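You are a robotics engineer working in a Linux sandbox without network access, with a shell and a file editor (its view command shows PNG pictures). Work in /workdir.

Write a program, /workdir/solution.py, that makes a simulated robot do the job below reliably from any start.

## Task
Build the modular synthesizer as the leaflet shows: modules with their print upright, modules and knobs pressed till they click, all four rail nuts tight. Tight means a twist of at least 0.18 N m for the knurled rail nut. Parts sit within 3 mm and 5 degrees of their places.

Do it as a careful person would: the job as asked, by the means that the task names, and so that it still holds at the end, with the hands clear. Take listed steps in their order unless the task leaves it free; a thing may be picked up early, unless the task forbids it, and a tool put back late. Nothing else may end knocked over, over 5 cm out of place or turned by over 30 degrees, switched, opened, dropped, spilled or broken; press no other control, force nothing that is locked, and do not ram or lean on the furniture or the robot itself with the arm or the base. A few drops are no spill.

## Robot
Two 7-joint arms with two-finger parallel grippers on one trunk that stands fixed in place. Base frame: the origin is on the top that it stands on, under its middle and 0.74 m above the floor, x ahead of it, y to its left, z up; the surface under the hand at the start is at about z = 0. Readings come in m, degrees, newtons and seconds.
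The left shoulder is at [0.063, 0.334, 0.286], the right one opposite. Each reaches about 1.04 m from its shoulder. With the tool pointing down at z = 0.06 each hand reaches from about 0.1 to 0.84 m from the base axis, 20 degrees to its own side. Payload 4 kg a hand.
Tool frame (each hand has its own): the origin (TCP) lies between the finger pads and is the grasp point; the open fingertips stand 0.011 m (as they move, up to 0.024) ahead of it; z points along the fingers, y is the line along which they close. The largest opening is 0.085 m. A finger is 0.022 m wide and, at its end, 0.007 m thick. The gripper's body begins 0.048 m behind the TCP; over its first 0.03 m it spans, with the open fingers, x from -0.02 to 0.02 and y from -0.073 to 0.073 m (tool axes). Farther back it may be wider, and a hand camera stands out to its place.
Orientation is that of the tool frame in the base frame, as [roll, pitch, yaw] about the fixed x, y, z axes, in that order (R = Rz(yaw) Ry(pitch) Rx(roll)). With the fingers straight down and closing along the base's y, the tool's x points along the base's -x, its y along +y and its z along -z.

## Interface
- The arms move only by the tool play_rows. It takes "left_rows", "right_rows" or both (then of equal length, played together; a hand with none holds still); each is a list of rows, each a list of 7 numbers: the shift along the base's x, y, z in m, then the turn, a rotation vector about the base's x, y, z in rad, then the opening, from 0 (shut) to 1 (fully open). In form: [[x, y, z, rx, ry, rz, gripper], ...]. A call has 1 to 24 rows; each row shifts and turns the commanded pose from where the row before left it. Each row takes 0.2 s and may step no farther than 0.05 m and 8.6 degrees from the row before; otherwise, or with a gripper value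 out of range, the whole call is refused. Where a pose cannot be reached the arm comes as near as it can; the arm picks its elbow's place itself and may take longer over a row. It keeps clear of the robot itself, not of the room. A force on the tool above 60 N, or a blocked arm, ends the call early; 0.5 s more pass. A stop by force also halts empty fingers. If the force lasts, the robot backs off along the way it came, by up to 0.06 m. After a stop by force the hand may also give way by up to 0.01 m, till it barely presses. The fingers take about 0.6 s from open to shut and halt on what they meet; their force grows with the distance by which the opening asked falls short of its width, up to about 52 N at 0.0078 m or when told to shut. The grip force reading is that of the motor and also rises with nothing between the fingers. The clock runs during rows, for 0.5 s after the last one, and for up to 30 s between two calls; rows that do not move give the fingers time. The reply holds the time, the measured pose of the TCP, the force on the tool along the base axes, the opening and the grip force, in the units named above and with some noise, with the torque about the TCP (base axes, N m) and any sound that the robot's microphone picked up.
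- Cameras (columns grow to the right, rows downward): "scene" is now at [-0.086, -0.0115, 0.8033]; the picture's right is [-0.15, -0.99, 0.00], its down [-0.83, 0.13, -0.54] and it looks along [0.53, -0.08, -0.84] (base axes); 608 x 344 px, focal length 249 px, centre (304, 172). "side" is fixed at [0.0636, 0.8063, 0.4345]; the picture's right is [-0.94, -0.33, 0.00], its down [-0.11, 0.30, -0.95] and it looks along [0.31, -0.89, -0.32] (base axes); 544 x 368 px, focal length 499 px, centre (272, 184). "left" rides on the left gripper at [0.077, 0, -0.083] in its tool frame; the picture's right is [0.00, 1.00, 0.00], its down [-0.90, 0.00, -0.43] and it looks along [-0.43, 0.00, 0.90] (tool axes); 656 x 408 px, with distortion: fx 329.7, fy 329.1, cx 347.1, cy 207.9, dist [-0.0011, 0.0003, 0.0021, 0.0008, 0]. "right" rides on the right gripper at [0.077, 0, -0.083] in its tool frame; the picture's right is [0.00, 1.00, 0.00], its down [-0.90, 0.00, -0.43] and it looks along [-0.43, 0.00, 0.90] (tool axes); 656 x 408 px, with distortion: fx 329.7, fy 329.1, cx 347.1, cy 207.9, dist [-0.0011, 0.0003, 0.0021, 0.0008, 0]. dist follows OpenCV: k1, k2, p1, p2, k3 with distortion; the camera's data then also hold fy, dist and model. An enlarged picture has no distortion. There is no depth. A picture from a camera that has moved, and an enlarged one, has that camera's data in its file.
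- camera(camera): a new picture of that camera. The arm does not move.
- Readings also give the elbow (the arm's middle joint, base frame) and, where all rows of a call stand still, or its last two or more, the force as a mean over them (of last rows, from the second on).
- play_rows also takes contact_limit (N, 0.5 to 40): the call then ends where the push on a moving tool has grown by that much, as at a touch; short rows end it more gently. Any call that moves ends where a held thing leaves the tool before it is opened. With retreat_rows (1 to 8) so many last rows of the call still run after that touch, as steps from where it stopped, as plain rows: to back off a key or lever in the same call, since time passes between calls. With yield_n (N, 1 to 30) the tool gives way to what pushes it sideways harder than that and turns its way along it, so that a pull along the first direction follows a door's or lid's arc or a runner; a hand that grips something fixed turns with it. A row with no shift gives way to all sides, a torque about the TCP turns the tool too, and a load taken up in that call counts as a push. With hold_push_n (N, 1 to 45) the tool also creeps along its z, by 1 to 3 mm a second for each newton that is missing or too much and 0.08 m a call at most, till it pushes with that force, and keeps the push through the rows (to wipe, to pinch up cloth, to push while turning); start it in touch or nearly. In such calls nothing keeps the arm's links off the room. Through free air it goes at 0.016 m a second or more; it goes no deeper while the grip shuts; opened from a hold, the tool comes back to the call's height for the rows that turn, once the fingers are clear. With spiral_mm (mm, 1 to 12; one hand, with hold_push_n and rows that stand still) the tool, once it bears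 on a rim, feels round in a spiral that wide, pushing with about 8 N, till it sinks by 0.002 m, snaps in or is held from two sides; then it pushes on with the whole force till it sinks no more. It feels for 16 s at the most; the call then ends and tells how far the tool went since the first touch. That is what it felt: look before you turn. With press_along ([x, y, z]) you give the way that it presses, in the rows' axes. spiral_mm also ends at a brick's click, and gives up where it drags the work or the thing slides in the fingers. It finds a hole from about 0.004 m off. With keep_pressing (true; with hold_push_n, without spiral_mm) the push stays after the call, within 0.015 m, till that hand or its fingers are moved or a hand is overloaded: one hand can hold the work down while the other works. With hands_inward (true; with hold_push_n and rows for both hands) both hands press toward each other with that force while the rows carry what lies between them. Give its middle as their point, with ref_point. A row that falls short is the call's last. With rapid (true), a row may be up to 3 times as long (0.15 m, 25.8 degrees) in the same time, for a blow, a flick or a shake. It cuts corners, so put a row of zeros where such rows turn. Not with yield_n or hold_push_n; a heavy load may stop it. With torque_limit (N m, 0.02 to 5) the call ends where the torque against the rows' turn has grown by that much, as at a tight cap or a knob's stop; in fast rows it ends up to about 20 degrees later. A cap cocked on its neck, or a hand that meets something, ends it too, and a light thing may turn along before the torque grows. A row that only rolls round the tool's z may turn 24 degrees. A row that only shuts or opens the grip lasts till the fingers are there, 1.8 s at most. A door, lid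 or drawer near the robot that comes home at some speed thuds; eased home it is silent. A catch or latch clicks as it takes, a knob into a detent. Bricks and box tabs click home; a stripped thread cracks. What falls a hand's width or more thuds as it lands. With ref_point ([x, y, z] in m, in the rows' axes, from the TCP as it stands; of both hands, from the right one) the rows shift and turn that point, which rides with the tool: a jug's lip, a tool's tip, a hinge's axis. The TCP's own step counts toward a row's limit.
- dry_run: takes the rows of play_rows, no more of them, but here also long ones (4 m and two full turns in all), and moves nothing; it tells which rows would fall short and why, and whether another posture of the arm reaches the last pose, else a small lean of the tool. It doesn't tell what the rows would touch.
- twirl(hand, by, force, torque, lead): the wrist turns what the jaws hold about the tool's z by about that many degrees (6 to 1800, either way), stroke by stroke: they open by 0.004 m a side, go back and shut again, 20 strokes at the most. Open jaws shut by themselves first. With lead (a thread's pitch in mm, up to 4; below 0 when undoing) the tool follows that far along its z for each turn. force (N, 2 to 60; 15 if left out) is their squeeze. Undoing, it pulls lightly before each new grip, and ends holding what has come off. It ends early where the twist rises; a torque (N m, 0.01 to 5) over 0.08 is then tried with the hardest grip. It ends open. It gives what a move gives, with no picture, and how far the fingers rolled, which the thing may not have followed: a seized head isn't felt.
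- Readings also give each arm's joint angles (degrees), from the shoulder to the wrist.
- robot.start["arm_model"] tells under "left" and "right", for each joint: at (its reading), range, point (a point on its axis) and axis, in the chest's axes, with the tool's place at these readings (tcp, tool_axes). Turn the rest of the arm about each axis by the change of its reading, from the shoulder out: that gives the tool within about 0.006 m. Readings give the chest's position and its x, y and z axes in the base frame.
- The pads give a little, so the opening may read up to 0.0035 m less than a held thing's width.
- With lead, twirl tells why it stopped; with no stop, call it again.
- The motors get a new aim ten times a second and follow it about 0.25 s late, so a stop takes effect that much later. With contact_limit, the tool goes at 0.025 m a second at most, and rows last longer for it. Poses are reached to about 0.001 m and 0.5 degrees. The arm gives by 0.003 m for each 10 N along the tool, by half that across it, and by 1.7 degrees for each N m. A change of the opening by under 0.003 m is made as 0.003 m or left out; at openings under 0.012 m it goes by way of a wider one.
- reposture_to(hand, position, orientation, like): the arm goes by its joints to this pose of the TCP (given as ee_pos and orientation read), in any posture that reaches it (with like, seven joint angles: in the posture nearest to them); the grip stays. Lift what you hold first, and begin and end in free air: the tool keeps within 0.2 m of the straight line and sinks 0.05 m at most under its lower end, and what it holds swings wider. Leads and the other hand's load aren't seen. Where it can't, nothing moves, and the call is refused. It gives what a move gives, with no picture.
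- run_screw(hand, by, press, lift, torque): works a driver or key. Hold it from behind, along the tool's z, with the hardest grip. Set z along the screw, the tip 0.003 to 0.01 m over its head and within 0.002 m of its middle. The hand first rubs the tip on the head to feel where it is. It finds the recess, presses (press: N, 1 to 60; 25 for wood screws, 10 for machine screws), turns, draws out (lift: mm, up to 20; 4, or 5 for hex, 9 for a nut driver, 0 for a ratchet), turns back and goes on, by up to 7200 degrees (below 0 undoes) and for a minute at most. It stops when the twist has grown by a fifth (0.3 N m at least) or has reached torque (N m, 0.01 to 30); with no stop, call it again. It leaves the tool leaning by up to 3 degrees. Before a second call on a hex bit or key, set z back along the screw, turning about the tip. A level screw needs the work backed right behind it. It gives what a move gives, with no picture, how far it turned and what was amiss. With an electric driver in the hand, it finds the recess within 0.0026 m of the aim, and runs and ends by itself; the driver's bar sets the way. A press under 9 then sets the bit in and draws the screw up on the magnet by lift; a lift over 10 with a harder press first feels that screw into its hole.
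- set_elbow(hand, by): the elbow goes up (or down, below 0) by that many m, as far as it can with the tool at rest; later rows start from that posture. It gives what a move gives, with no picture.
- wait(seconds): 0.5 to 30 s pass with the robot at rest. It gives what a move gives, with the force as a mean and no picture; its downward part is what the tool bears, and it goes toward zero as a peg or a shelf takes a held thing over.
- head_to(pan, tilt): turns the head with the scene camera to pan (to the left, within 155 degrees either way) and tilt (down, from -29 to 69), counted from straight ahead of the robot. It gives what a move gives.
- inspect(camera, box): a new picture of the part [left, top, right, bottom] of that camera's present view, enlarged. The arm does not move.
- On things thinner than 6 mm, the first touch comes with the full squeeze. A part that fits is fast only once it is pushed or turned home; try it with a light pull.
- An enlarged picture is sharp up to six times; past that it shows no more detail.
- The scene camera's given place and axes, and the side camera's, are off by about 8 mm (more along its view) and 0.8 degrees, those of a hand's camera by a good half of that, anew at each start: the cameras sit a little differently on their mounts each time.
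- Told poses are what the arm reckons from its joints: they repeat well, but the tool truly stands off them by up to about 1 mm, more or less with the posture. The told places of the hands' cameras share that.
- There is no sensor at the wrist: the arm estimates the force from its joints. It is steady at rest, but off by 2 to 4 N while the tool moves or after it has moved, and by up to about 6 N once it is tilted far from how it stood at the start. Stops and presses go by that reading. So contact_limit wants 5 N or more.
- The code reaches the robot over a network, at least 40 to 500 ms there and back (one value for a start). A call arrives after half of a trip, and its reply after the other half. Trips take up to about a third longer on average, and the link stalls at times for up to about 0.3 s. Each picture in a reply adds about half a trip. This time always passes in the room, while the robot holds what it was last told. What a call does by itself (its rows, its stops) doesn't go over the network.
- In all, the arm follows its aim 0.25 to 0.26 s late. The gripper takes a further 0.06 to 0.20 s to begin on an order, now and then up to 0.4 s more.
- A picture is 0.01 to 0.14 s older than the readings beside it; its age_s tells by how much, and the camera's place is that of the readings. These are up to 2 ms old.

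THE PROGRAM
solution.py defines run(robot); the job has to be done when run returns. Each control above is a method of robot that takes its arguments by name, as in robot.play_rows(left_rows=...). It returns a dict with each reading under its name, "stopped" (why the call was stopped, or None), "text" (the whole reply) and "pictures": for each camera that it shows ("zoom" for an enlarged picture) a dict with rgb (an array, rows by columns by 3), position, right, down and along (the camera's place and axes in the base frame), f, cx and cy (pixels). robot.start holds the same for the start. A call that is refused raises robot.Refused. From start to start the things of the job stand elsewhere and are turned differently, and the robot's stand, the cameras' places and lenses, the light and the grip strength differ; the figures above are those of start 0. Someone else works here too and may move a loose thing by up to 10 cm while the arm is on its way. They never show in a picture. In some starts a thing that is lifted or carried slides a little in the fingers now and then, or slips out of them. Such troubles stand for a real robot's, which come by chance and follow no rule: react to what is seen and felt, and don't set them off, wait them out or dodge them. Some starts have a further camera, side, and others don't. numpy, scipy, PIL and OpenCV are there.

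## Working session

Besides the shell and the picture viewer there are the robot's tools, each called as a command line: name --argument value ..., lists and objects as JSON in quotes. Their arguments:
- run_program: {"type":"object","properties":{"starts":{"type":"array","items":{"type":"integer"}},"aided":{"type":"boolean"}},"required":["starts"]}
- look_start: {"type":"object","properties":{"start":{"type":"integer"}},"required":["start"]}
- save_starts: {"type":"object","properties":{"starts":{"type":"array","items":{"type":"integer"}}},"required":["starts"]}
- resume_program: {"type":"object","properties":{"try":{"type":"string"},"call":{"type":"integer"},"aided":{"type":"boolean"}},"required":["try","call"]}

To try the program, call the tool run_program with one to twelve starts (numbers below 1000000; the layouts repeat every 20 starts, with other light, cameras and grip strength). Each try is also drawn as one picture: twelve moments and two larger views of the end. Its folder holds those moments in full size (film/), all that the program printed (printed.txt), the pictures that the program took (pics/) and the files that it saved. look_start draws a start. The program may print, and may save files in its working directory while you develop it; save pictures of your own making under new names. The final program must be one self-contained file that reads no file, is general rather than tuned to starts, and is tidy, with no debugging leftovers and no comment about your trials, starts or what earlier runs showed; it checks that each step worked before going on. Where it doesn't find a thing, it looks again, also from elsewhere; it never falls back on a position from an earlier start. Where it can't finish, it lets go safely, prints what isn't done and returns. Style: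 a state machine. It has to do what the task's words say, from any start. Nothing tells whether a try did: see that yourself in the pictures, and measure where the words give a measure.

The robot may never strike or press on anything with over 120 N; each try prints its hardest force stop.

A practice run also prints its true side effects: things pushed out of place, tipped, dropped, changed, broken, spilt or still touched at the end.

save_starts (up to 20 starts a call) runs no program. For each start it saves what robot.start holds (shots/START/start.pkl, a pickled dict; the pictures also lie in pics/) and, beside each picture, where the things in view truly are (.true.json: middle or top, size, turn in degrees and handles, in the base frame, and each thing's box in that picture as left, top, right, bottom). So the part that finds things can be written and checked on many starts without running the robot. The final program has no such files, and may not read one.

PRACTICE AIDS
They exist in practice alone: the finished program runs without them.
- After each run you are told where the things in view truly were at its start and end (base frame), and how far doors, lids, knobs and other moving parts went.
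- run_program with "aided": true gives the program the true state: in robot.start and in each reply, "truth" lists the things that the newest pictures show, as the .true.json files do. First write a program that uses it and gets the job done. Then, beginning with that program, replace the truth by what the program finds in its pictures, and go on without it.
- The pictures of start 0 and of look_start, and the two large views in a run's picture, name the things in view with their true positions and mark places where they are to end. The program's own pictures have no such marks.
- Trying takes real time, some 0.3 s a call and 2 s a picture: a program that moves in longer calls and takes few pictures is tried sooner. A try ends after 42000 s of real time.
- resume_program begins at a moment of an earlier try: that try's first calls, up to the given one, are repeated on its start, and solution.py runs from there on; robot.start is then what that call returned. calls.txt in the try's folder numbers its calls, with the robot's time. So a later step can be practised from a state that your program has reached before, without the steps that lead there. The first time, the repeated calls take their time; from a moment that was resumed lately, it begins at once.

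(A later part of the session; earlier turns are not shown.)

```bash
cd /workdir; cp -r src bak/src7; cat src/d_hand.py
```

```text
# ---------------------------------------------------------------- the robot

FULL_OPENING = 0.085
STRAIGHT_DOWN = np.diag([-1.0, 1.0, -1.0])
NOMINAL_MOUNT = frame(np.array([[0, -0.90283, -0.43], [1, 0, 0], [0, -0.43, 0.90283]]), (0.0769, 0, -0.083))
UPPER_ARM, FOREARM, WRIST_TO_TCP = 0.421, 0.314, 0.31


class Trouble(Exception):
    """A step did not work out."""


def pointing(yaw, lean=0.0):
    """The tool pointing down, turned by yaw; a lean above zero raises the camera's side."""
    return turn(Z, yaw) @ STRAIGHT_DOWN @ turn(Y, lean)


def tool_yaw(pose):
    x, y, z, w = Rotation.from_matrix(pose[:3, :3] @ STRAIGHT_DOWN).as_quat()
    return float(np.degrees(2 * np.arctan2(z, w)))


def camera_pose(picture):
    axes = np.array([picture["right"], picture["down"], picture["along"]], float).T
    return frame(Rotation.from_matrix(axes).as_matrix(), picture["position"])


def fingertip(width):
    """How far the fingertips stand ahead of the TCP at that opening."""
    return np.sqrt(0.0571 ** 2 - (width / 2 - 0.0049) ** 2) - 0.0327


def finger_blocks(width, margin=0.0):
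    """Pads, finger bodies and their links, in the tool's frame."""
    tip, half = fingertip(width), width / 2
    blocks = []
    for side in (-1, 1):
        for x, inner, outer, back, front in ((0.011, 0, 0.007, 0.04, 0), (0.009, 0.002, 0.0135, 0.043, 0.006),
                                             (0.018, 0.002, 0.031, 0.09, 0.043)):
            blocks.append(Box((-x - margin, side * (half + inner - margin), tip - back),
                              (x + margin, side * (half + outer + margin), tip - front + margin)))
    return blocks


@functools.lru_cache(maxsize=None)
def tool_shape(opening, width):
    """Points on the fingers, the gripper's body, the camera and the wrist, while it opens or shuts."""
    reach = fingertip(width) - fingertip(opening)
    pads, backs, links = (finger_blocks(opening)[k::3] for k in range(3))
    points = [block.surface(spacing) + reach * Z for blocks, spacing in ((pads, 0.0045), (backs, 0.008), (links, 0.012))
              for block in blocks]
    flare = 0.0445 + 0.3 * opening
    points += [Box((-0.015, -flare, -0.05), (0.015, flare, -0.036)).surface(0.012),
               Box((-0.022, -0.07, -0.08), (0.022, 0.07, -0.05)).surface(0.012),
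               Box((-0.04, -0.06, -0.15), (0.04, 0.06, -0.078)).surface(0.02),
               Box((-0.066, -0.019, -0.036), (0.066, 0.019, 0.005), NOMINAL_MOUNT).surface(0.014)]
    points += [Drum(0.05, z - 0.06, z).surface(0) for z in (-0.15, -0.23, -0.3)]
    return np.vstack(points)


def sweep(start, end, spin, fractions):
    """Poses on the way between two, turning by spin about the upright."""
    rest = Rotation.from_matrix(turn(Z, -spin) @ end[:3, :3] @ start[:3, :3].T).as_rotvec()
    return [frame(turn(Z, spin * t) @ Rotation.from_rotvec(rest * t).as_matrix() @ start[:3, :3],
                  start[:3, 3] + t * (end[:3, 3] - start[:3, 3])) for t in fractions]


class Chain:
    """An arm's seven joints: where they put the tool, and how they move to follow it."""

    def __init__(self, model, chest):
        self.zero, self.limits = np.array(model["at"], float), np.array(model["range"], float).T
        self.points, self.axes = apply(chest, model["point"]), unit(model["axis"]) @ chest[:3, :3].T
        self.tool = chest @ frame(Rotation.from_matrix(np.transpose(model["tool_axes"])).as_matrix(), model["tcp"])

    def forward(self, joints):
        """The tool's pose, and a point and the direction of each joint's axis."""
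        pose, points, axes = np.eye(4), [], []
        for point, axis, angle in zip(self.points, self.axes, np.radians(joints - self.zero)):
            points.append(apply(pose, point))
            axes.append(pose[:3, :3] @ axis)
            rotation = cv2.Rodrigues(axis * angle)[0]
            pose = pose @ frame(rotation, point - rotation @ point)
        return pose @ self.tool, np.array(points), np.array(axes)

    def toward(self, joints, goal):
        """The joints, moved the least that brings the tool to a pose near by."""
        for _ in range(2):
            pose, points, axes = self.forward(joints)
            miss = np.append(goal[:3, 3] - pose[:3, 3], cv2.Rodrigues(goal[:3, :3] @ pose[:3, :3].T)[0])
            slopes = np.hstack([np.cross(axes, pose[:3, 3] - points), axes]).T
            change = np.degrees(slopes.T @ np.linalg.solve(slopes @ slopes.T + 1e-6 * np.eye(6), miss))
            joints = joints + change / max(1.0, np.abs(change).max() / 25)
        return joints

    def slack(self, joints):
        """How far the joints are from their ends, from a straight wrist and from a shoulder turned over."""
        return min((joints - self.limits[0]).min(), (self.limits[1] - joints).min(), joints[5] - 6, joints[1] + 38,
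                   115 - abs(joints[2]))


class Rig:
    """The robot with its latest readings."""

    def __init__(self, robot):
        self.robot = robot
        self.readings = dict(robot.start)
        self.left, self.right = Hand(self, "left", 1), Hand(self, "right", -1)
        self.hands = (self.left, self.right)
        self.working = None

    def call(self, control, **arguments):
        try:
            reply = getattr(self.robot, control)(**arguments)
        except self.robot.Refused as refusal:
            raise Trouble(f"{control} was refused: {refusal}") from refusal
        if "left_ee_pos" in reply:
            self.readings = reply
        return reply

    def other(self, hand):
        return self.right if hand is self.left else self.left

    def scene(self):
        picture = self.call("camera", camera="scene")["pictures"]["scene"]
        return View(picture, camera_pose(picture))


class Hand:
    """One arm with its gripper and camera."""

    def __init__(self, rig, name, side):
        self.rig, self.name, self.side = rig, name, side
        start = rig.robot.start
        chest = frame(np.array(start["chest axes"], float).T, start["chest position"])
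        self.chain = Chain(start["arm_model"][name], chest)
        self.shoulder = np.append(self.chain.points[0, :2], self.chain.points[1, 2])
        self.lens = start["pictures"][name]
        self.bias = np.asarray(self.lens["position"]) - (self.pose @ NOMINAL_MOUNT)[:3, 3]
        self.mount = NOMINAL_MOUNT
        self.opening = FULL_OPENING
        self.rest = self.resting_place(0.4)

    def resting_place(self, aside):
        """A pose high over the table, that far out on the hand's own side."""
        ahead = self.shoulder[0] + np.sqrt(0.4 ** 2 - (aside - abs(self.shoulder[1])) ** 2)
        return frame(pointing(180 + 40 * self.side), (ahead, aside * self.side, 0.28))

    def reading(self, name):
        return np.array(self.rig.readings[f"{self.name}_{name}"], float)

    @property
    def pose(self):
        rotation = Rotation.from_euler("xyz", self.reading("orientation"), degrees=True).as_matrix()
        return frame(rotation, self.reading("ee_pos"))

    @property
    def width(self):
        return float(self.reading("gripper_width"))

    @property
    def joints(self):
        return self.reading("joint angles")

    # what the arm can reach

    def wrist(self, pose):
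        """The way from the shoulder to the wrist."""
        return pose[:3, 3] - WRIST_TO_TCP * pose[:3, 2] - self.shoulder

    def plain_posture(self, pose):
        """The seven joint angles at that pose, with the elbow right over the line from shoulder to wrist."""
        way = self.wrist(pose)
        span, aim = math.hypot(*way), math.atan2(way[1], way[0])
        at_shoulder = math.acos(np.clip((span ** 2 + UPPER_ARM ** 2 - FOREARM ** 2) / (2 * span * UPPER_ARM), -1, 1))
        lift = math.acos(way[2] / span) - at_shoulder
        fold = math.acos(np.clip((span ** 2 - UPPER_ARM ** 2 - FOREARM ** 2) / (2 * UPPER_ARM * FOREARM), -1, 1))
        hand = (cv2.Rodrigues(aim * Z)[0] @ cv2.Rodrigues((lift + fold) * Y)[0]).T @ pose[:3, :3]
        roll, bend, spin = math.atan2(hand[1, 2], hand[0, 2]), math.acos(hand[2, 2]), math.atan2(-hand[2, 1], hand[2, 0])
        return np.degrees([-self.side * aim, lift, 0.0, fold, self.side * roll, bend, self.side * spin])

    def wrist_turn(self, pose):
        """How far the last joint stands from the middle of its range, counted about the upright."""
        return -self.side * self.plain_posture(pose)[6]

    def foresee(self, steps):
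        """The joint angles now and at each of some small steps."""
        return list(itertools.accumulate(steps, self.chain.toward, initial=self.joints))

    def ease(self, pose):
        """How far the pose lies within the arm's limits: 1 is comfortable, below 0 is out of reach."""
        way = self.wrist(pose)
        span = np.linalg.norm(way)
        if not 0.25 < span < 0.722:
            return -1.0
        *_, roll, bend, spin = self.plain_posture(pose)
        return min(1.0, (span - 0.25) / 0.04, (0.722 - span) / 0.04, (114 - bend) / 12, (bend - 12) / 12,
                   (np.hypot(*way[:2]) - 0.1) / 0.06, (100 - abs(roll)) / 20, (168 - abs(spin)) / 20)

    def legs(self, poses):
        """(start, end, spin) for each stretch of a way, turning so that the last joint stays in its range."""
        start = self.pose
        joint = -self.side * self.joints[6]
        wrist = joint + wrap(self.wrist_turn(start) - joint)
        legs = []
        for end in poses:
            spin = wrap(tool_yaw(end) - tool_yaw(start))
            target = self.wrist_turn(end)
            if abs(spin) < 20 and np.linalg.norm(end[:2, 3] - start[:2, 3]) < 0.03:
                wrist += wrap(target - wrist)
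            else:
                swing = wrap(tool_yaw(end) - target - tool_yaw(start) + wrist)
                spin, wrist = swing + target - wrist, target
            legs.append((start, end, spin))
            start = end
        return legs

    def rows(self, poses):
        rows, last = [], self.pose
        for pose in poses:
            rotation = Rotation.from_matrix(pose[:3, :3] @ last[:3, :3].T).as_rotvec()
            rows.append([float(v) for v in (*(pose[:3, 3] - last[:3, 3]), *rotation, self.opening / FULL_OPENING)])
            last = pose
        return rows

    def can_follow(self, poses):
        points = []
        for start, end, spin in self.legs(poses):
            count = int(abs(spin) // 100) + 1
            points += sweep(start, end, spin, np.arange(1, count + 1) / count)
        try:
            reply = self.rig.call("dry_run", **{f"{self.name}_rows": self.rows(points[:24])})
        except Trouble:
            return False
        return "would fall short" not in reply["text"]

    # moves

    def play(self, rows, **options):
        """Plays any number of rows; gives the last reply, with the texts of all."""
        text = ""
        for first in range(0, len(rows), 24):
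            reply = self.rig.call("play_rows", **{f"{self.name}_rows": rows[first:first + 24]}, **options)
            text += reply["text"] + "\n"
            if reply["stopped"]:
                break
        return dict(reply, text=text)

    def still(self, count):
        return [[0.0] * 6 + [self.opening / FULL_OPENING] for _ in range(count)]

    def steps(self, poses, step):
        points = []
        for start, end, spin in self.legs(poses):
            tilt = np.degrees(Rotation.from_matrix(turn(Z, -spin) @ end[:3, :3] @ start[:3, :3].T).magnitude())
            count = int(max(np.linalg.norm(end[:3, 3] - start[:3, 3]) / step, (abs(spin) + tilt) / 8.2)) + 1
            points += sweep(start, end, spin, np.arange(1, count + 1) / count)
        return points

    def follow(self, poses, step=0.04, rest=2, **options):
        return self.play(self.rows(self.steps(poses, step)) + self.still(rest), **options)

    def move(self, poses, step=0.04, rest=2):
        """Goes through free air, and checks that the hand arrived."""
        reply = self.follow(poses, step, rest)
        if reply["stopped"]:
            raise Trouble(f"the {self.name} hand was stopped: {reply['stopped']}")
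        miss = inverse(poses[-1]) @ self.pose
        if np.linalg.norm(miss[:3, 3]) > 0.006 or Rotation.from_matrix(miss[:3, :3]).magnitude() > np.radians(3):
            raise Trouble(f"the {self.name} hand fell short")

    def settle(self, pose, tolerance=0.0004, angle=0.25):
        """Corrects in small steps what the joints' friction leaves over."""
        for _ in range(4):
            miss = inverse(pose) @ self.pose
            if np.linalg.norm(miss[:3, 3]) < tolerance and np.degrees(Rotation.from_matrix(miss[:3, :3]).magnitude()) < angle:
                return
            self.move(sweep(self.pose, pose, 0, [0.6]), 0.01, 3)

    def shift(self, way, step=0.03, rest=1, **options):
        """Moves straight on from the last aim, without any correction."""
        count = int(np.linalg.norm(way) / step) + 1
        row = [float(v) for v in np.asarray(way) / count] + self.still(1)[0][3:]
        return self.play([row] * count + self.still(rest), **options)

    def push(self, force, way, rows=5, **options):
        return self.play(self.still(rows), hold_push_n=force, press_along=[float(v) for v in way], **options)

    def twirl(self, turns, torque, pitch):
        """Turns what lies between the fingers; gives the reply and the turns that the fingers made."""
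        reply = self.rig.call("twirl", hand=self.name, by=float(360 * turns), torque=torque, lead=1000 * pitch)
        self.opening = self.width
        rolled = re.search(r"fingers rolled: *(-?[\d.]+)", reply["text"])
        return reply, float(rolled.group(1)) / 360 if rolled else 0.0

    def holds(self, hold):
        """Tells whether the shut fingers have stopped on something as wide as they should."""
        return self.opening == 0 and -0.0036 - 0.01 * hold.rough < self.width - hold.width < 0.0025

    def reposture(self, goal):
        """Goes by the joints to those angles, in stretches that each stay near a straight line; tells if it got there."""
        count = int(np.abs(goal - self.joints)[:4].max() // 80) + 1
        for joints in np.linspace(self.joints, goal, count + 1)[1:]:
            pose = self.chain.forward(joints)[0]
            angles = Rotation.from_matrix(pose[:3, :3]).as_euler("xyz", degrees=True)
            try:
                reply = self.rig.call("reposture_to", hand=self.name, position=pose[:3, 3].tolist(),
                                      orientation=angles.tolist(), like=joints.tolist())
            except Trouble:
                return False
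            if reply["stopped"]:
                raise Trouble(f"the {self.name} hand was stopped: {reply['stopped']}")
        return True

    def raise_elbow(self):
        """Swings the elbow back up where that leads to the plain posture."""
        _, lift, twist, *_ = self.joints
        plain = self.plain_posture(self.pose)[1]
        if abs(twist) > 18 and abs(plain) > 8 and lift * plain > 0:
            self.rig.call("set_elbow", hand=self.name, by=0.2)

    def set_opening(self, width):
        self.opening = float(np.clip(width, 0, FULL_OPENING))
        return self.play(self.still(3))

    # the camera

    def camera_at(self, point, distance, rotation, pixel=(0.5, 0.45)):
        """The tool's pose that shows a point at that share of the picture's width and height."""
        lens = View(self.lens, frame(rotation) @ self.mount)
        ray = lens.ray(np.array(pixel) * [lens.width, lens.height])
        return frame(rotation, np.asarray(point) - distance * ray - lens.eye)

    def look(self, points=None, margin=0.0):
        """A picture, enlarged so that it just shows these points with a margin around them."""
        lens = View(self.lens, self.pose @ self.mount)
        size = np.array([lens.width, lens.height], float)
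        middle, share = size / 2, 0.985
        if points is not None:
            points = np.reshape(points, (-1, 3))
            pixels = np.clip(lens.project(points), 0, size)
            pad = margin * lens.scale(points.mean(axis=0))
            low, high = pixels.min(axis=0) - pad, pixels.max(axis=0) + pad
            middle, share = (low + high) / 2, float(np.clip(((high - low) / size).max(), 1 / 6, share))
        half = size * share / 2
        middle = np.clip(middle, half, size - half)
        box = [float(v) for v in (*(middle - half), *(middle + half))]
        picture = self.rig.call("inspect", camera=self.name, box=box)["pictures"]["zoom"]
        tool = shifted(camera_pose(picture), -self.bias) @ inverse(NOMINAL_MOUNT)
        view = View(picture, tool @ self.mount, [b.moved(tool) for b in finger_blocks(self.width, 0.0015)])
        view.tool = tool
        return view
```

```bash
cd /workdir; cat dev.sh mk.sh w/hooks.py w/snap.py w/lg.sh w/sub.py
```

```text
#!/bin/bash
# dev.sh ["python lines"]: builds the logging version
cd /workdir; cat src/[a-z]_*.py w/snap.py w/hooks.py > solution.py; for a in "$@"; do echo "$a" >> solution.py; done
python -m py_compile solution.py && rm -rf __pycache__
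#!/bin/bash
cat "$@" > /workdir/solution.py

import sys as _sys, time as _time, traceback as _tb, builtins as _bi
_N=[0]; _LOG=open('log.txt','w',buffering=1); _T0=_time.time(); VERBOSE=False; RESUME=None; STOP=lambda job,state:False
def log(*a): _bi.print(*a,file=_LOG)
def print(*a): log('!!',*a); _bi.print(*a) if 'done' in a[0] or 'built' in a[0] else 0
def mm(p): return '['+' '.join('%.1f'%(1000*x) for x in np.ravel(p))+']'
def ps(p): return mm(p[:3,3])+' yaw %.2f tilt %.2f'%(yaw_of(p),tilt_of(p))
def dp(d): return mm(d[:3,3])+str(np.round(Rotation.from_matrix(d[:3,:3]).as_rotvec(degrees=True),2))
_call=Rig.call
def _logged(self,control,**a):
    if control=='reposture_to': _J0=np.int32(self.readings[a['hand']+'_joint angles'])
    try: r=_call(self,control,**a)
    except Trouble as e:
        _N[0]+=1; log('   REFUSED',e); raise
    _N[0]+=1
    if control in('play_rows','twirl','wait','reposture_to','set_elbow'):
        h='left' if 'left_rows' in a or a.get('hand')=='left' else 'right'
        extra=[x for x in r['text'].split('\n') if x and not x.startswith(('left_','right_','chest','head','clock','left joints','right joints','stopped'))]
        opt={k:v for k,v in a.items() if not k.endswith('_rows') and k not in('hand','press_along')}
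        n=len(a.get(h+'_rows',[]))
        if control=='set_elbow': extra.append(np.int32(r[h+'_joint angles']))
        if control=='reposture_to': opt={}; extra+=[_J0,np.int32(a['like']),np.int32(r[h+'_joint angles'])]
        if control=='set_elbow': opt={}; extra=extra[-1:]
        if extra or opt or VERBOSE or r['stopped']: log(f"   [{_N[0]} t{r['clock']}] {h[0]} {control[:5]}{n} {opt} p{mm(r[h+'_ee_pos'])} o{r[h+'_orientation']} F{r[h+'_ft_force']} w{r[h+'_gripper_width']} {(r['stopped'] or '').replace('the force on the tool changed by as much as was asked','TOUCH').split('; the commanded')[0][:150]} {extra or ''}")
        if r.get('pictures') and not _N[0]%50: log('   pictures in reply',list(r['pictures']))
    if control=='dry_run' and 'would fall' in r['text']: log(f'   [{_N[0]}] dry:',r['text'][:170].replace('\n',' '))
    return r
Rig.call=_logged
_look=Hand.look
def _look2(self,*a,**k):
    v=_look(self,*a,**k); v.n=_N[0]; v.tag=_sys._getframe(1).f_code.co_name
    cv2.imwrite('v%04d.png'%v.n,(v.rgb[:,:,::-1]*255+.5).astype(np.uint8))
    _pk.dump(dict(n=v.n,tag=v.tag,hand=self.name,focal=v.focal,centre=v.centre,pose=v.pose,tool=v.tool,mount=self.mount,width=self.width),open('views.pkl','ab'))
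    return v
Hand.look=_look2
_LAST=['']; _fp=fit_pose
def fit_pose(views,model,pose,*a,**k):
    f=_fp(views,model,pose,*a,**k)
    if _sys._getframe(1).f_code.co_name=='shows_fitted': _LAST[0]=dp(inverse(pose)@f.pose)+' share %.2f'%f.share
    return f
def _wrap(cls,name,show):
    f=getattr(cls,name)
    def g(self,*a,**k):
        t=_time.process_time(); r=f(self,*a,**k); t=_time.process_time()-t
        try: log('   ',name,show(self,r,*a,**k),'(%.1fs)'%t if t>3 else '')
        except Exception as e: log('   ',name,'logerr',repr(e))
        return r
    setattr(cls,name,g)
for _c in (Module,Rail,RoundPart): _wrap(_c,'measure',lambda s,f,V,g,*a:'v%s %s %s share %.2f'%([v.n for v in V],s.name,ps(f.pose),f.share))
_wrap(Part,'refine',lambda s,f,v,p,*a:'v%d moved %s yaw %.2f share %.2f'%(v.n,mm(f.pose[:3,3]-p[:3,3]),wrap(yaw_of(f.pose)-yaw_of(p)),f.share))
_wrap(Part,'in_hand',lambda s,p,v,g,h:'v%d %s'%(v.n,None if p is None else dp(inverse(frame(v.tool[:3,:3],apply(v.tool@inverse(g),h.point)))@p@g@frame(None,apply(inverse(g),h.point)))))
_wrap(Case,'refine',lambda s,f,v,p,*a:'case v%d %s moved %s yaw %.2f share %.2f doubt %.2f'%(v.n,ps(f.pose),mm(f.pose[:3,3]-p[:3,3]),wrap(yaw_of(f.pose)-yaw_of(p)),f.share,f.doubt*1000))
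_wrap(Case,'shows_fitted',lambda s,r,v,p,g:'v%d %s %s'%(v.n,p.label,r)+' '+_LAST[0])
_wrap(Planner,'grasp',lambda s,p,t,*k:str(k or '')+'None' if p is None else '%s cost %.1f direct %s lean %.0f yaw %.0f'%(p.hand.name,p.cost,p.direct,lean_of(t.pose@p.hold.grip),tool_yaw(t.pose@p.hold.grip)))
_wrap(Bench,'take_in',lambda s,r,v,**k:'v%d '%v.n+' '.join('%s%.1f(%d,%d)'%(t.part.name[:2],t.score,*t.middle[:2]*1000) for t in s.loose))
_wrap(Knob,'pointer',lambda s,r,v,p:'v%d %s'%(v.n,r and round(r)))
def _state(name):
    f=getattr(Job,name)
    def g(self):
        st=State[name.upper()]; dump_job(self,st,_N[0])
        extra=''
        if name=='find': extra=self.thing.part.name+' '+mm(self.thing.middle)
        if name in('press','tighten','release') and self.grip is not None: extra='offsets '+mm(self.offsets(0))
        if name=='seat': extra=self.place.label+' offsets '+mm(self.offsets(self.thing.part.overlook))
        if name=='choose': extra=' '.join('%s elbow %.2f j%s'%(h.name[0],h.reading('elbow')[2],np.int32(h.reading('joint angles'))) for h in [self.rig.working] if h)
        log('%s [%d t%.0f real %.0f] %s'%(name.upper(),_N[0],self.rig.readings['clock'],_time.time()-_T0,extra))
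        if STOP(self,st): return State.END
        r=f(self)
        if name=='calibrate': log('    case',ps(self.case.pose),[dp(inverse(NOMINAL_MOUNT)@h.mount) for h in self.rig.hands])
        return r
    setattr(Job,name,g)
for _s in State:
    if _s.name!='END': _state(_s.name.lower())
def run(robot):
    try:
        if RESUME:
            job,st,n=load_job('/workdir/runs/'+RESUME[0],RESUME[1],RESUME[2] if len(RESUME)>2 else None,robot); assert n==RESUME[1],n
            _N[0]=n; job.rig.readings=robot.start; job.run(st)
        else: Job(robot).run()
    except Exception:
        log(_tb.format_exc()); raise

import pickle as _pk, io as _io, zlib as _zl
_G=globals()
class _P(_pk.Pickler):
    def persistent_id(self,o):
        if isinstance(o,Part): return ('part',o.name)
        if isinstance(o,State): return ('state',o.name)
        if isinstance(o,type) and _G.get(o.__name__) is o and o.__name__ in ('Job','Rig','Hand','Bench','Case','Planner','Thing','Place','Hold','Box','Drum','Edges','Relief','View','Fit','Plan','Chain'): return ('class',o.__name__)
        if o is self.robot: return ('robot',0)
        if isinstance(o,np.ndarray) and o.dtype==np.uint8 and o.ndim==3: return ('zeros',o.shape)
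class _U(_pk.Unpickler):
    def persistent_load(self,k):
        if k[0]=='part': return {p.name:p for p in MODULES+[RAIL,NUT,KNOB]}[k[1]]
        if k[0]=='state': return State[k[1]]
        if k[0]=='class': return _G[k[1]]
        if k[0]=='zeros': return np.zeros(k[1],np.uint8)
        return self.robot
def dump_job(job,state,n,path='jobs.pkl'):
    b=_io.BytesIO(); p=_P(b,4); p.robot=job.rig.robot; p.dump((job,state))
    with open(path,'ab') as f: _pk.dump((n,state.name,_zl.compress(b.getvalue(),1)),f)
def list_jobs(d):
    out=[]; f=open(d+'/jobs.pkl','rb')
    while True:
        try: out.append(_pk.load(f))
        except Exception: return out
def load_job(d,n,state=None,robot=None):
    J=[j for j in list_jobs(d) if j[0]<=n and state in (None,j[1])]; j=[x for x in J if x[0]==J[-1][0]][0]
    u=_U(_io.BytesIO(_zl.decompress(j[2]))); u.robot=robot
    job,st=u.load()
    for h in job.rig.hands:
        if not hasattr(h,'chain'):
            s=_pk.load(open('/workdir/shots/%d/start.pkl'%(int(d.split('start')[-1])%20),'rb')); h.chain=Chain(s['arm_model'][h.name],frame(np.array(s["chest axes"],float).T,s["chest position"]))
    for p in job.case.places: p.failures=getattr(p,"failures",0)
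    if job.hold is not None and not hasattr(job.hold,'rough'): job.hold.rough=False
    return job,st,j[0]
#!/bin/bash
# lg.sh RUN 'awk-start-regex' lines : brief log
grep -v -e take_in -e set_e0 -e "'hold_push_n': 3" -e 'refine case' -e '^RECOVER' -e '^PLAN' -e '^CHECK' -e '^APPROACH' -e '^GRASP' /workdir/runs/$1/log.txt | awk "/$2/{f=1} f" | head -${3:-100} | sed -e "s/the commanded pose is now the measured one//" -e "s/'hold_push_n'/push/" -e "s/'contact_limit'/lim/" -e 's/ real [0-9]*//' -e 's/stopped in row//' | cut -c1-${4:-200}
def sub(f,a,b,n=1):
    f=f if '/' in f else [x for x in __import__('glob').glob('/workdir/src/%s_*.py'%f)][0]
    s=open(f).read(); assert s.count(a)>=1,('MISSING',f,a[:80]); assert n==0 or s.count(a)==1,('MANY',f,a[:80]); open(f,'w').write(s.replace(a,b))
```

```bash
cd /workdir; w/lg.sh 023_start74 '^SEAT \[147' 60 230
```

```text
SEAT [147 t251] wobbler module offsets [-1.4 0.0 -0.7 -1.4 -0.4 -0.3]
   [149 t256.4] l play_13 {lim: 6} p[352.0 -104.2 111.8] o[179.8, 0.3, 90.4] F[-1.8, -0.1, -3.2] w0.0081  5 (left hand): TOUCH 
   [150 t258.1] l play_5 {push: 7} p[351.0 -104.9 110.4] o[179.3, 0.3, 90.4] F[-4.6, 1.6, 7.0] w0.0083  
!! seat: the wobbler module did not go into its place
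ALIGN [151 t260] 
    in_hand v154 [-0.3 0.2 0.0][-0. -0. -0.] 
SEAT [155 t262] wobbler module offsets [0.2 -0.6 -0.8 0.2 -0.7 -1.0]
   [164 t277.5] l play_12 {lim: 6} p[351.2 -104.7 111.9] o[179.8, 0.1, 89.8] F[-1.2, 0.4, -0.2] w0.0081  4 (left hand): TOUCH 
   [165 t279.2] l play_5 {push: 7} p[350.7 -105.2 110.7] o[179.3, 0.3, 89.8] F[-2.3, 1.6, 5.1] w0.0081  
!! seat: the wobbler module did not go into its place
ALIGN [166 t281] 
    in_hand v169 [-0.2 0.1 0.0][-0. -0.  0.] 
SEAT [170 t283] wobbler module offsets [-0.3 0.2 0.5 -0.3 0.5 -0.0]
   [172 t288.5] l play_13 {lim: 6} p[351.1 -104.4 111.5] o[179.8, 0.2, 90.3] F[0.1, 0.1, -0.2] w0.0081  6 (left hand): TOUCH 
   [173 t290.1] l play_5 {push: 7} p[350.7 -104.6 110.8] o[179.4, 0.3, 90.3] F[-2.6, 0.5, 6.6] w0.0081  
!! seat: the wobbler module did not go into its place
STAGE [174 t292] 
    in_hand v175 [-0.4 -0.2 -0.9][ 0.    0.27 -0.  ] 
    in_hand v178 [-0.0 -0.0 0.0][-0. -0. -0.] 
   [179 t300.6] l play_9 {lim: 11} p[459.7 51.2 68.4] o[-180.0, 0.4, 89.8] F[0.5, 0.9, 0.0] w0.0081  
FIND [181 t304] wobbler module [460.0 50.1 39.4]
    measure v[186] wobbler module [461.7 52.5 11.0] yaw -90.14 tilt 0.00 share 0.94 
    grasp left cost 0.0 direct True lean 0 yaw 270 
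    refine v190 moved [0.3 -0.5 0.0] yaw -0.01 share 0.80 
   [192 t319.1] l play_8 {lim: 10} p[462.4 52.0 68.3] o[179.8, 0.0, 89.8] F[-0.5, -0.2, -1.3] w0.0221  
ALIGN [195 t324] 
    in_hand v198 [-0.2 0.3 -0.0][ 0. -0. -0.] 
SEAT [199 t327] wobbler module offsets [0.1 -0.2 0.4 0.1 0.3 0.2]
   [201 t332.1] l play_13 {lim: 6} p[350.6 -104.5 114.0] o[-179.8, -0.4, 89.9] F[-2.5, -0.9, -1.0] w0.0081  4 (left hand): TOUCH 
   [202 t333.8] l play_5 {push: 7} p[349.3 -105.9 112.4] o[-180.0, -0.4, 89.8] F[-6.0, 0.6, 6.6] w0.0081  
!! seat: the wobbler module did not go into its place
STAGE [203 t336] 
    in_hand v204 [-0.0 0.5 0.0][-0.  0.  0.] 
    in_hand v207 [-0.0 0.3 0.0][-0. -0.  0.] 
   [208 t344.1] l play_9 {lim: 11} p[459.3 51.2 71.9] o[179.8, -0.1, 90.3] F[-1.4, 0.0, 5.0] w0.0081  
FIND [210 t348] wobbler module [460.5 50.9 42.6]
    measure v[215] wobbler module [461.3 51.5 11.0] yaw -89.61 tilt 0.00 share 0.95 
    grasp left cost 0.0 direct True lean -0 yaw -90 
    refine v219 moved [0.0 -0.8 0.0] yaw 0.03 share 0.77 
   [225 t369.6] l play_8 {lim: 10} p[461.1 50.2 68.0] o[-180.0, 0.0, 90.2] F[0.7, -0.3, -1.7] w0.0213  
ALIGN [228 t374] 
    in_hand v231 [-0.0 -0.1 0.0][-0. -0. -0.] 
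SEAT [232 t378] wobbler module offsets [0.0 0.1 0.1 0.0 -0.2 -0.4]
   [236 t385.7] l play_12 {lim: 6} p[351.5 -105.9 111.6] o[179.9, -0.1, 90.3] F[-0.7, 0.5, -0.9] w0.0081  4 (left hand): TOUCH 
   [237 t387.4] l play_5 {push: 7} p[350.9 -106.0 110.3] o[179.6, 0.0, 90.2] F[-2.9, -0.1, 5.7] w0.0081  
!! seat: the wobbler module did not go into its place
   [240 t392.6] l play_5 {lim: 14} p[459.9 49.6 68.5] o[-179.6, -0.1, 89.8] F[-0.3, -1.7, -0.5] w0.0081  
CHOOSE [242 t396] l elbow 0.63 j[  32   36   -4   93    2   51 -127]
FIND [242 t396] wobbler module [459.6 50.2 39.5]
    measure v[247] wobbler module [461.9 50.6 11.0] yaw -90.08 tilt 0.00 share 0.90 
    grasp left cost 0.0 direct True lean -0 yaw 270 
    refine v251 moved [-0.1 -0.5 0.0] yaw 0.03 share 0.73 
   [257 t417.5] l play_8 {lim: 10} p[461.5 50.1 67.9] o[179.8, -0.2, 90.0] F[-0.1, -0.2, -0.6] w0.0216  
ALIGN [260 t422] 
    in_hand v263 [-0.0 -0.2 0.0][ 0.  0. -0.] 
SEAT [264 t425] wobbler module offsets [-0.7 -0.4 0.2 -0.7 -0.6 0.1]
   [266 t430.9] l play_12 {lim: 6} p[351.6 -104.7 111.1] o[180.0, -0.3, 89.9] F[-0.8, -0.8, -1.4] w0.0081  5 (left hand): TOUCH 
   [267 t432.6] l play_5 {push: 7} p[351.2 -104.9 110.1] o[179.5, -0.2, 90.0] F[-3.0, -0.1, 5.7] w0.0081  
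!! seat: the wobbler module did not go into its place
ALIGN [268 t434] 
```

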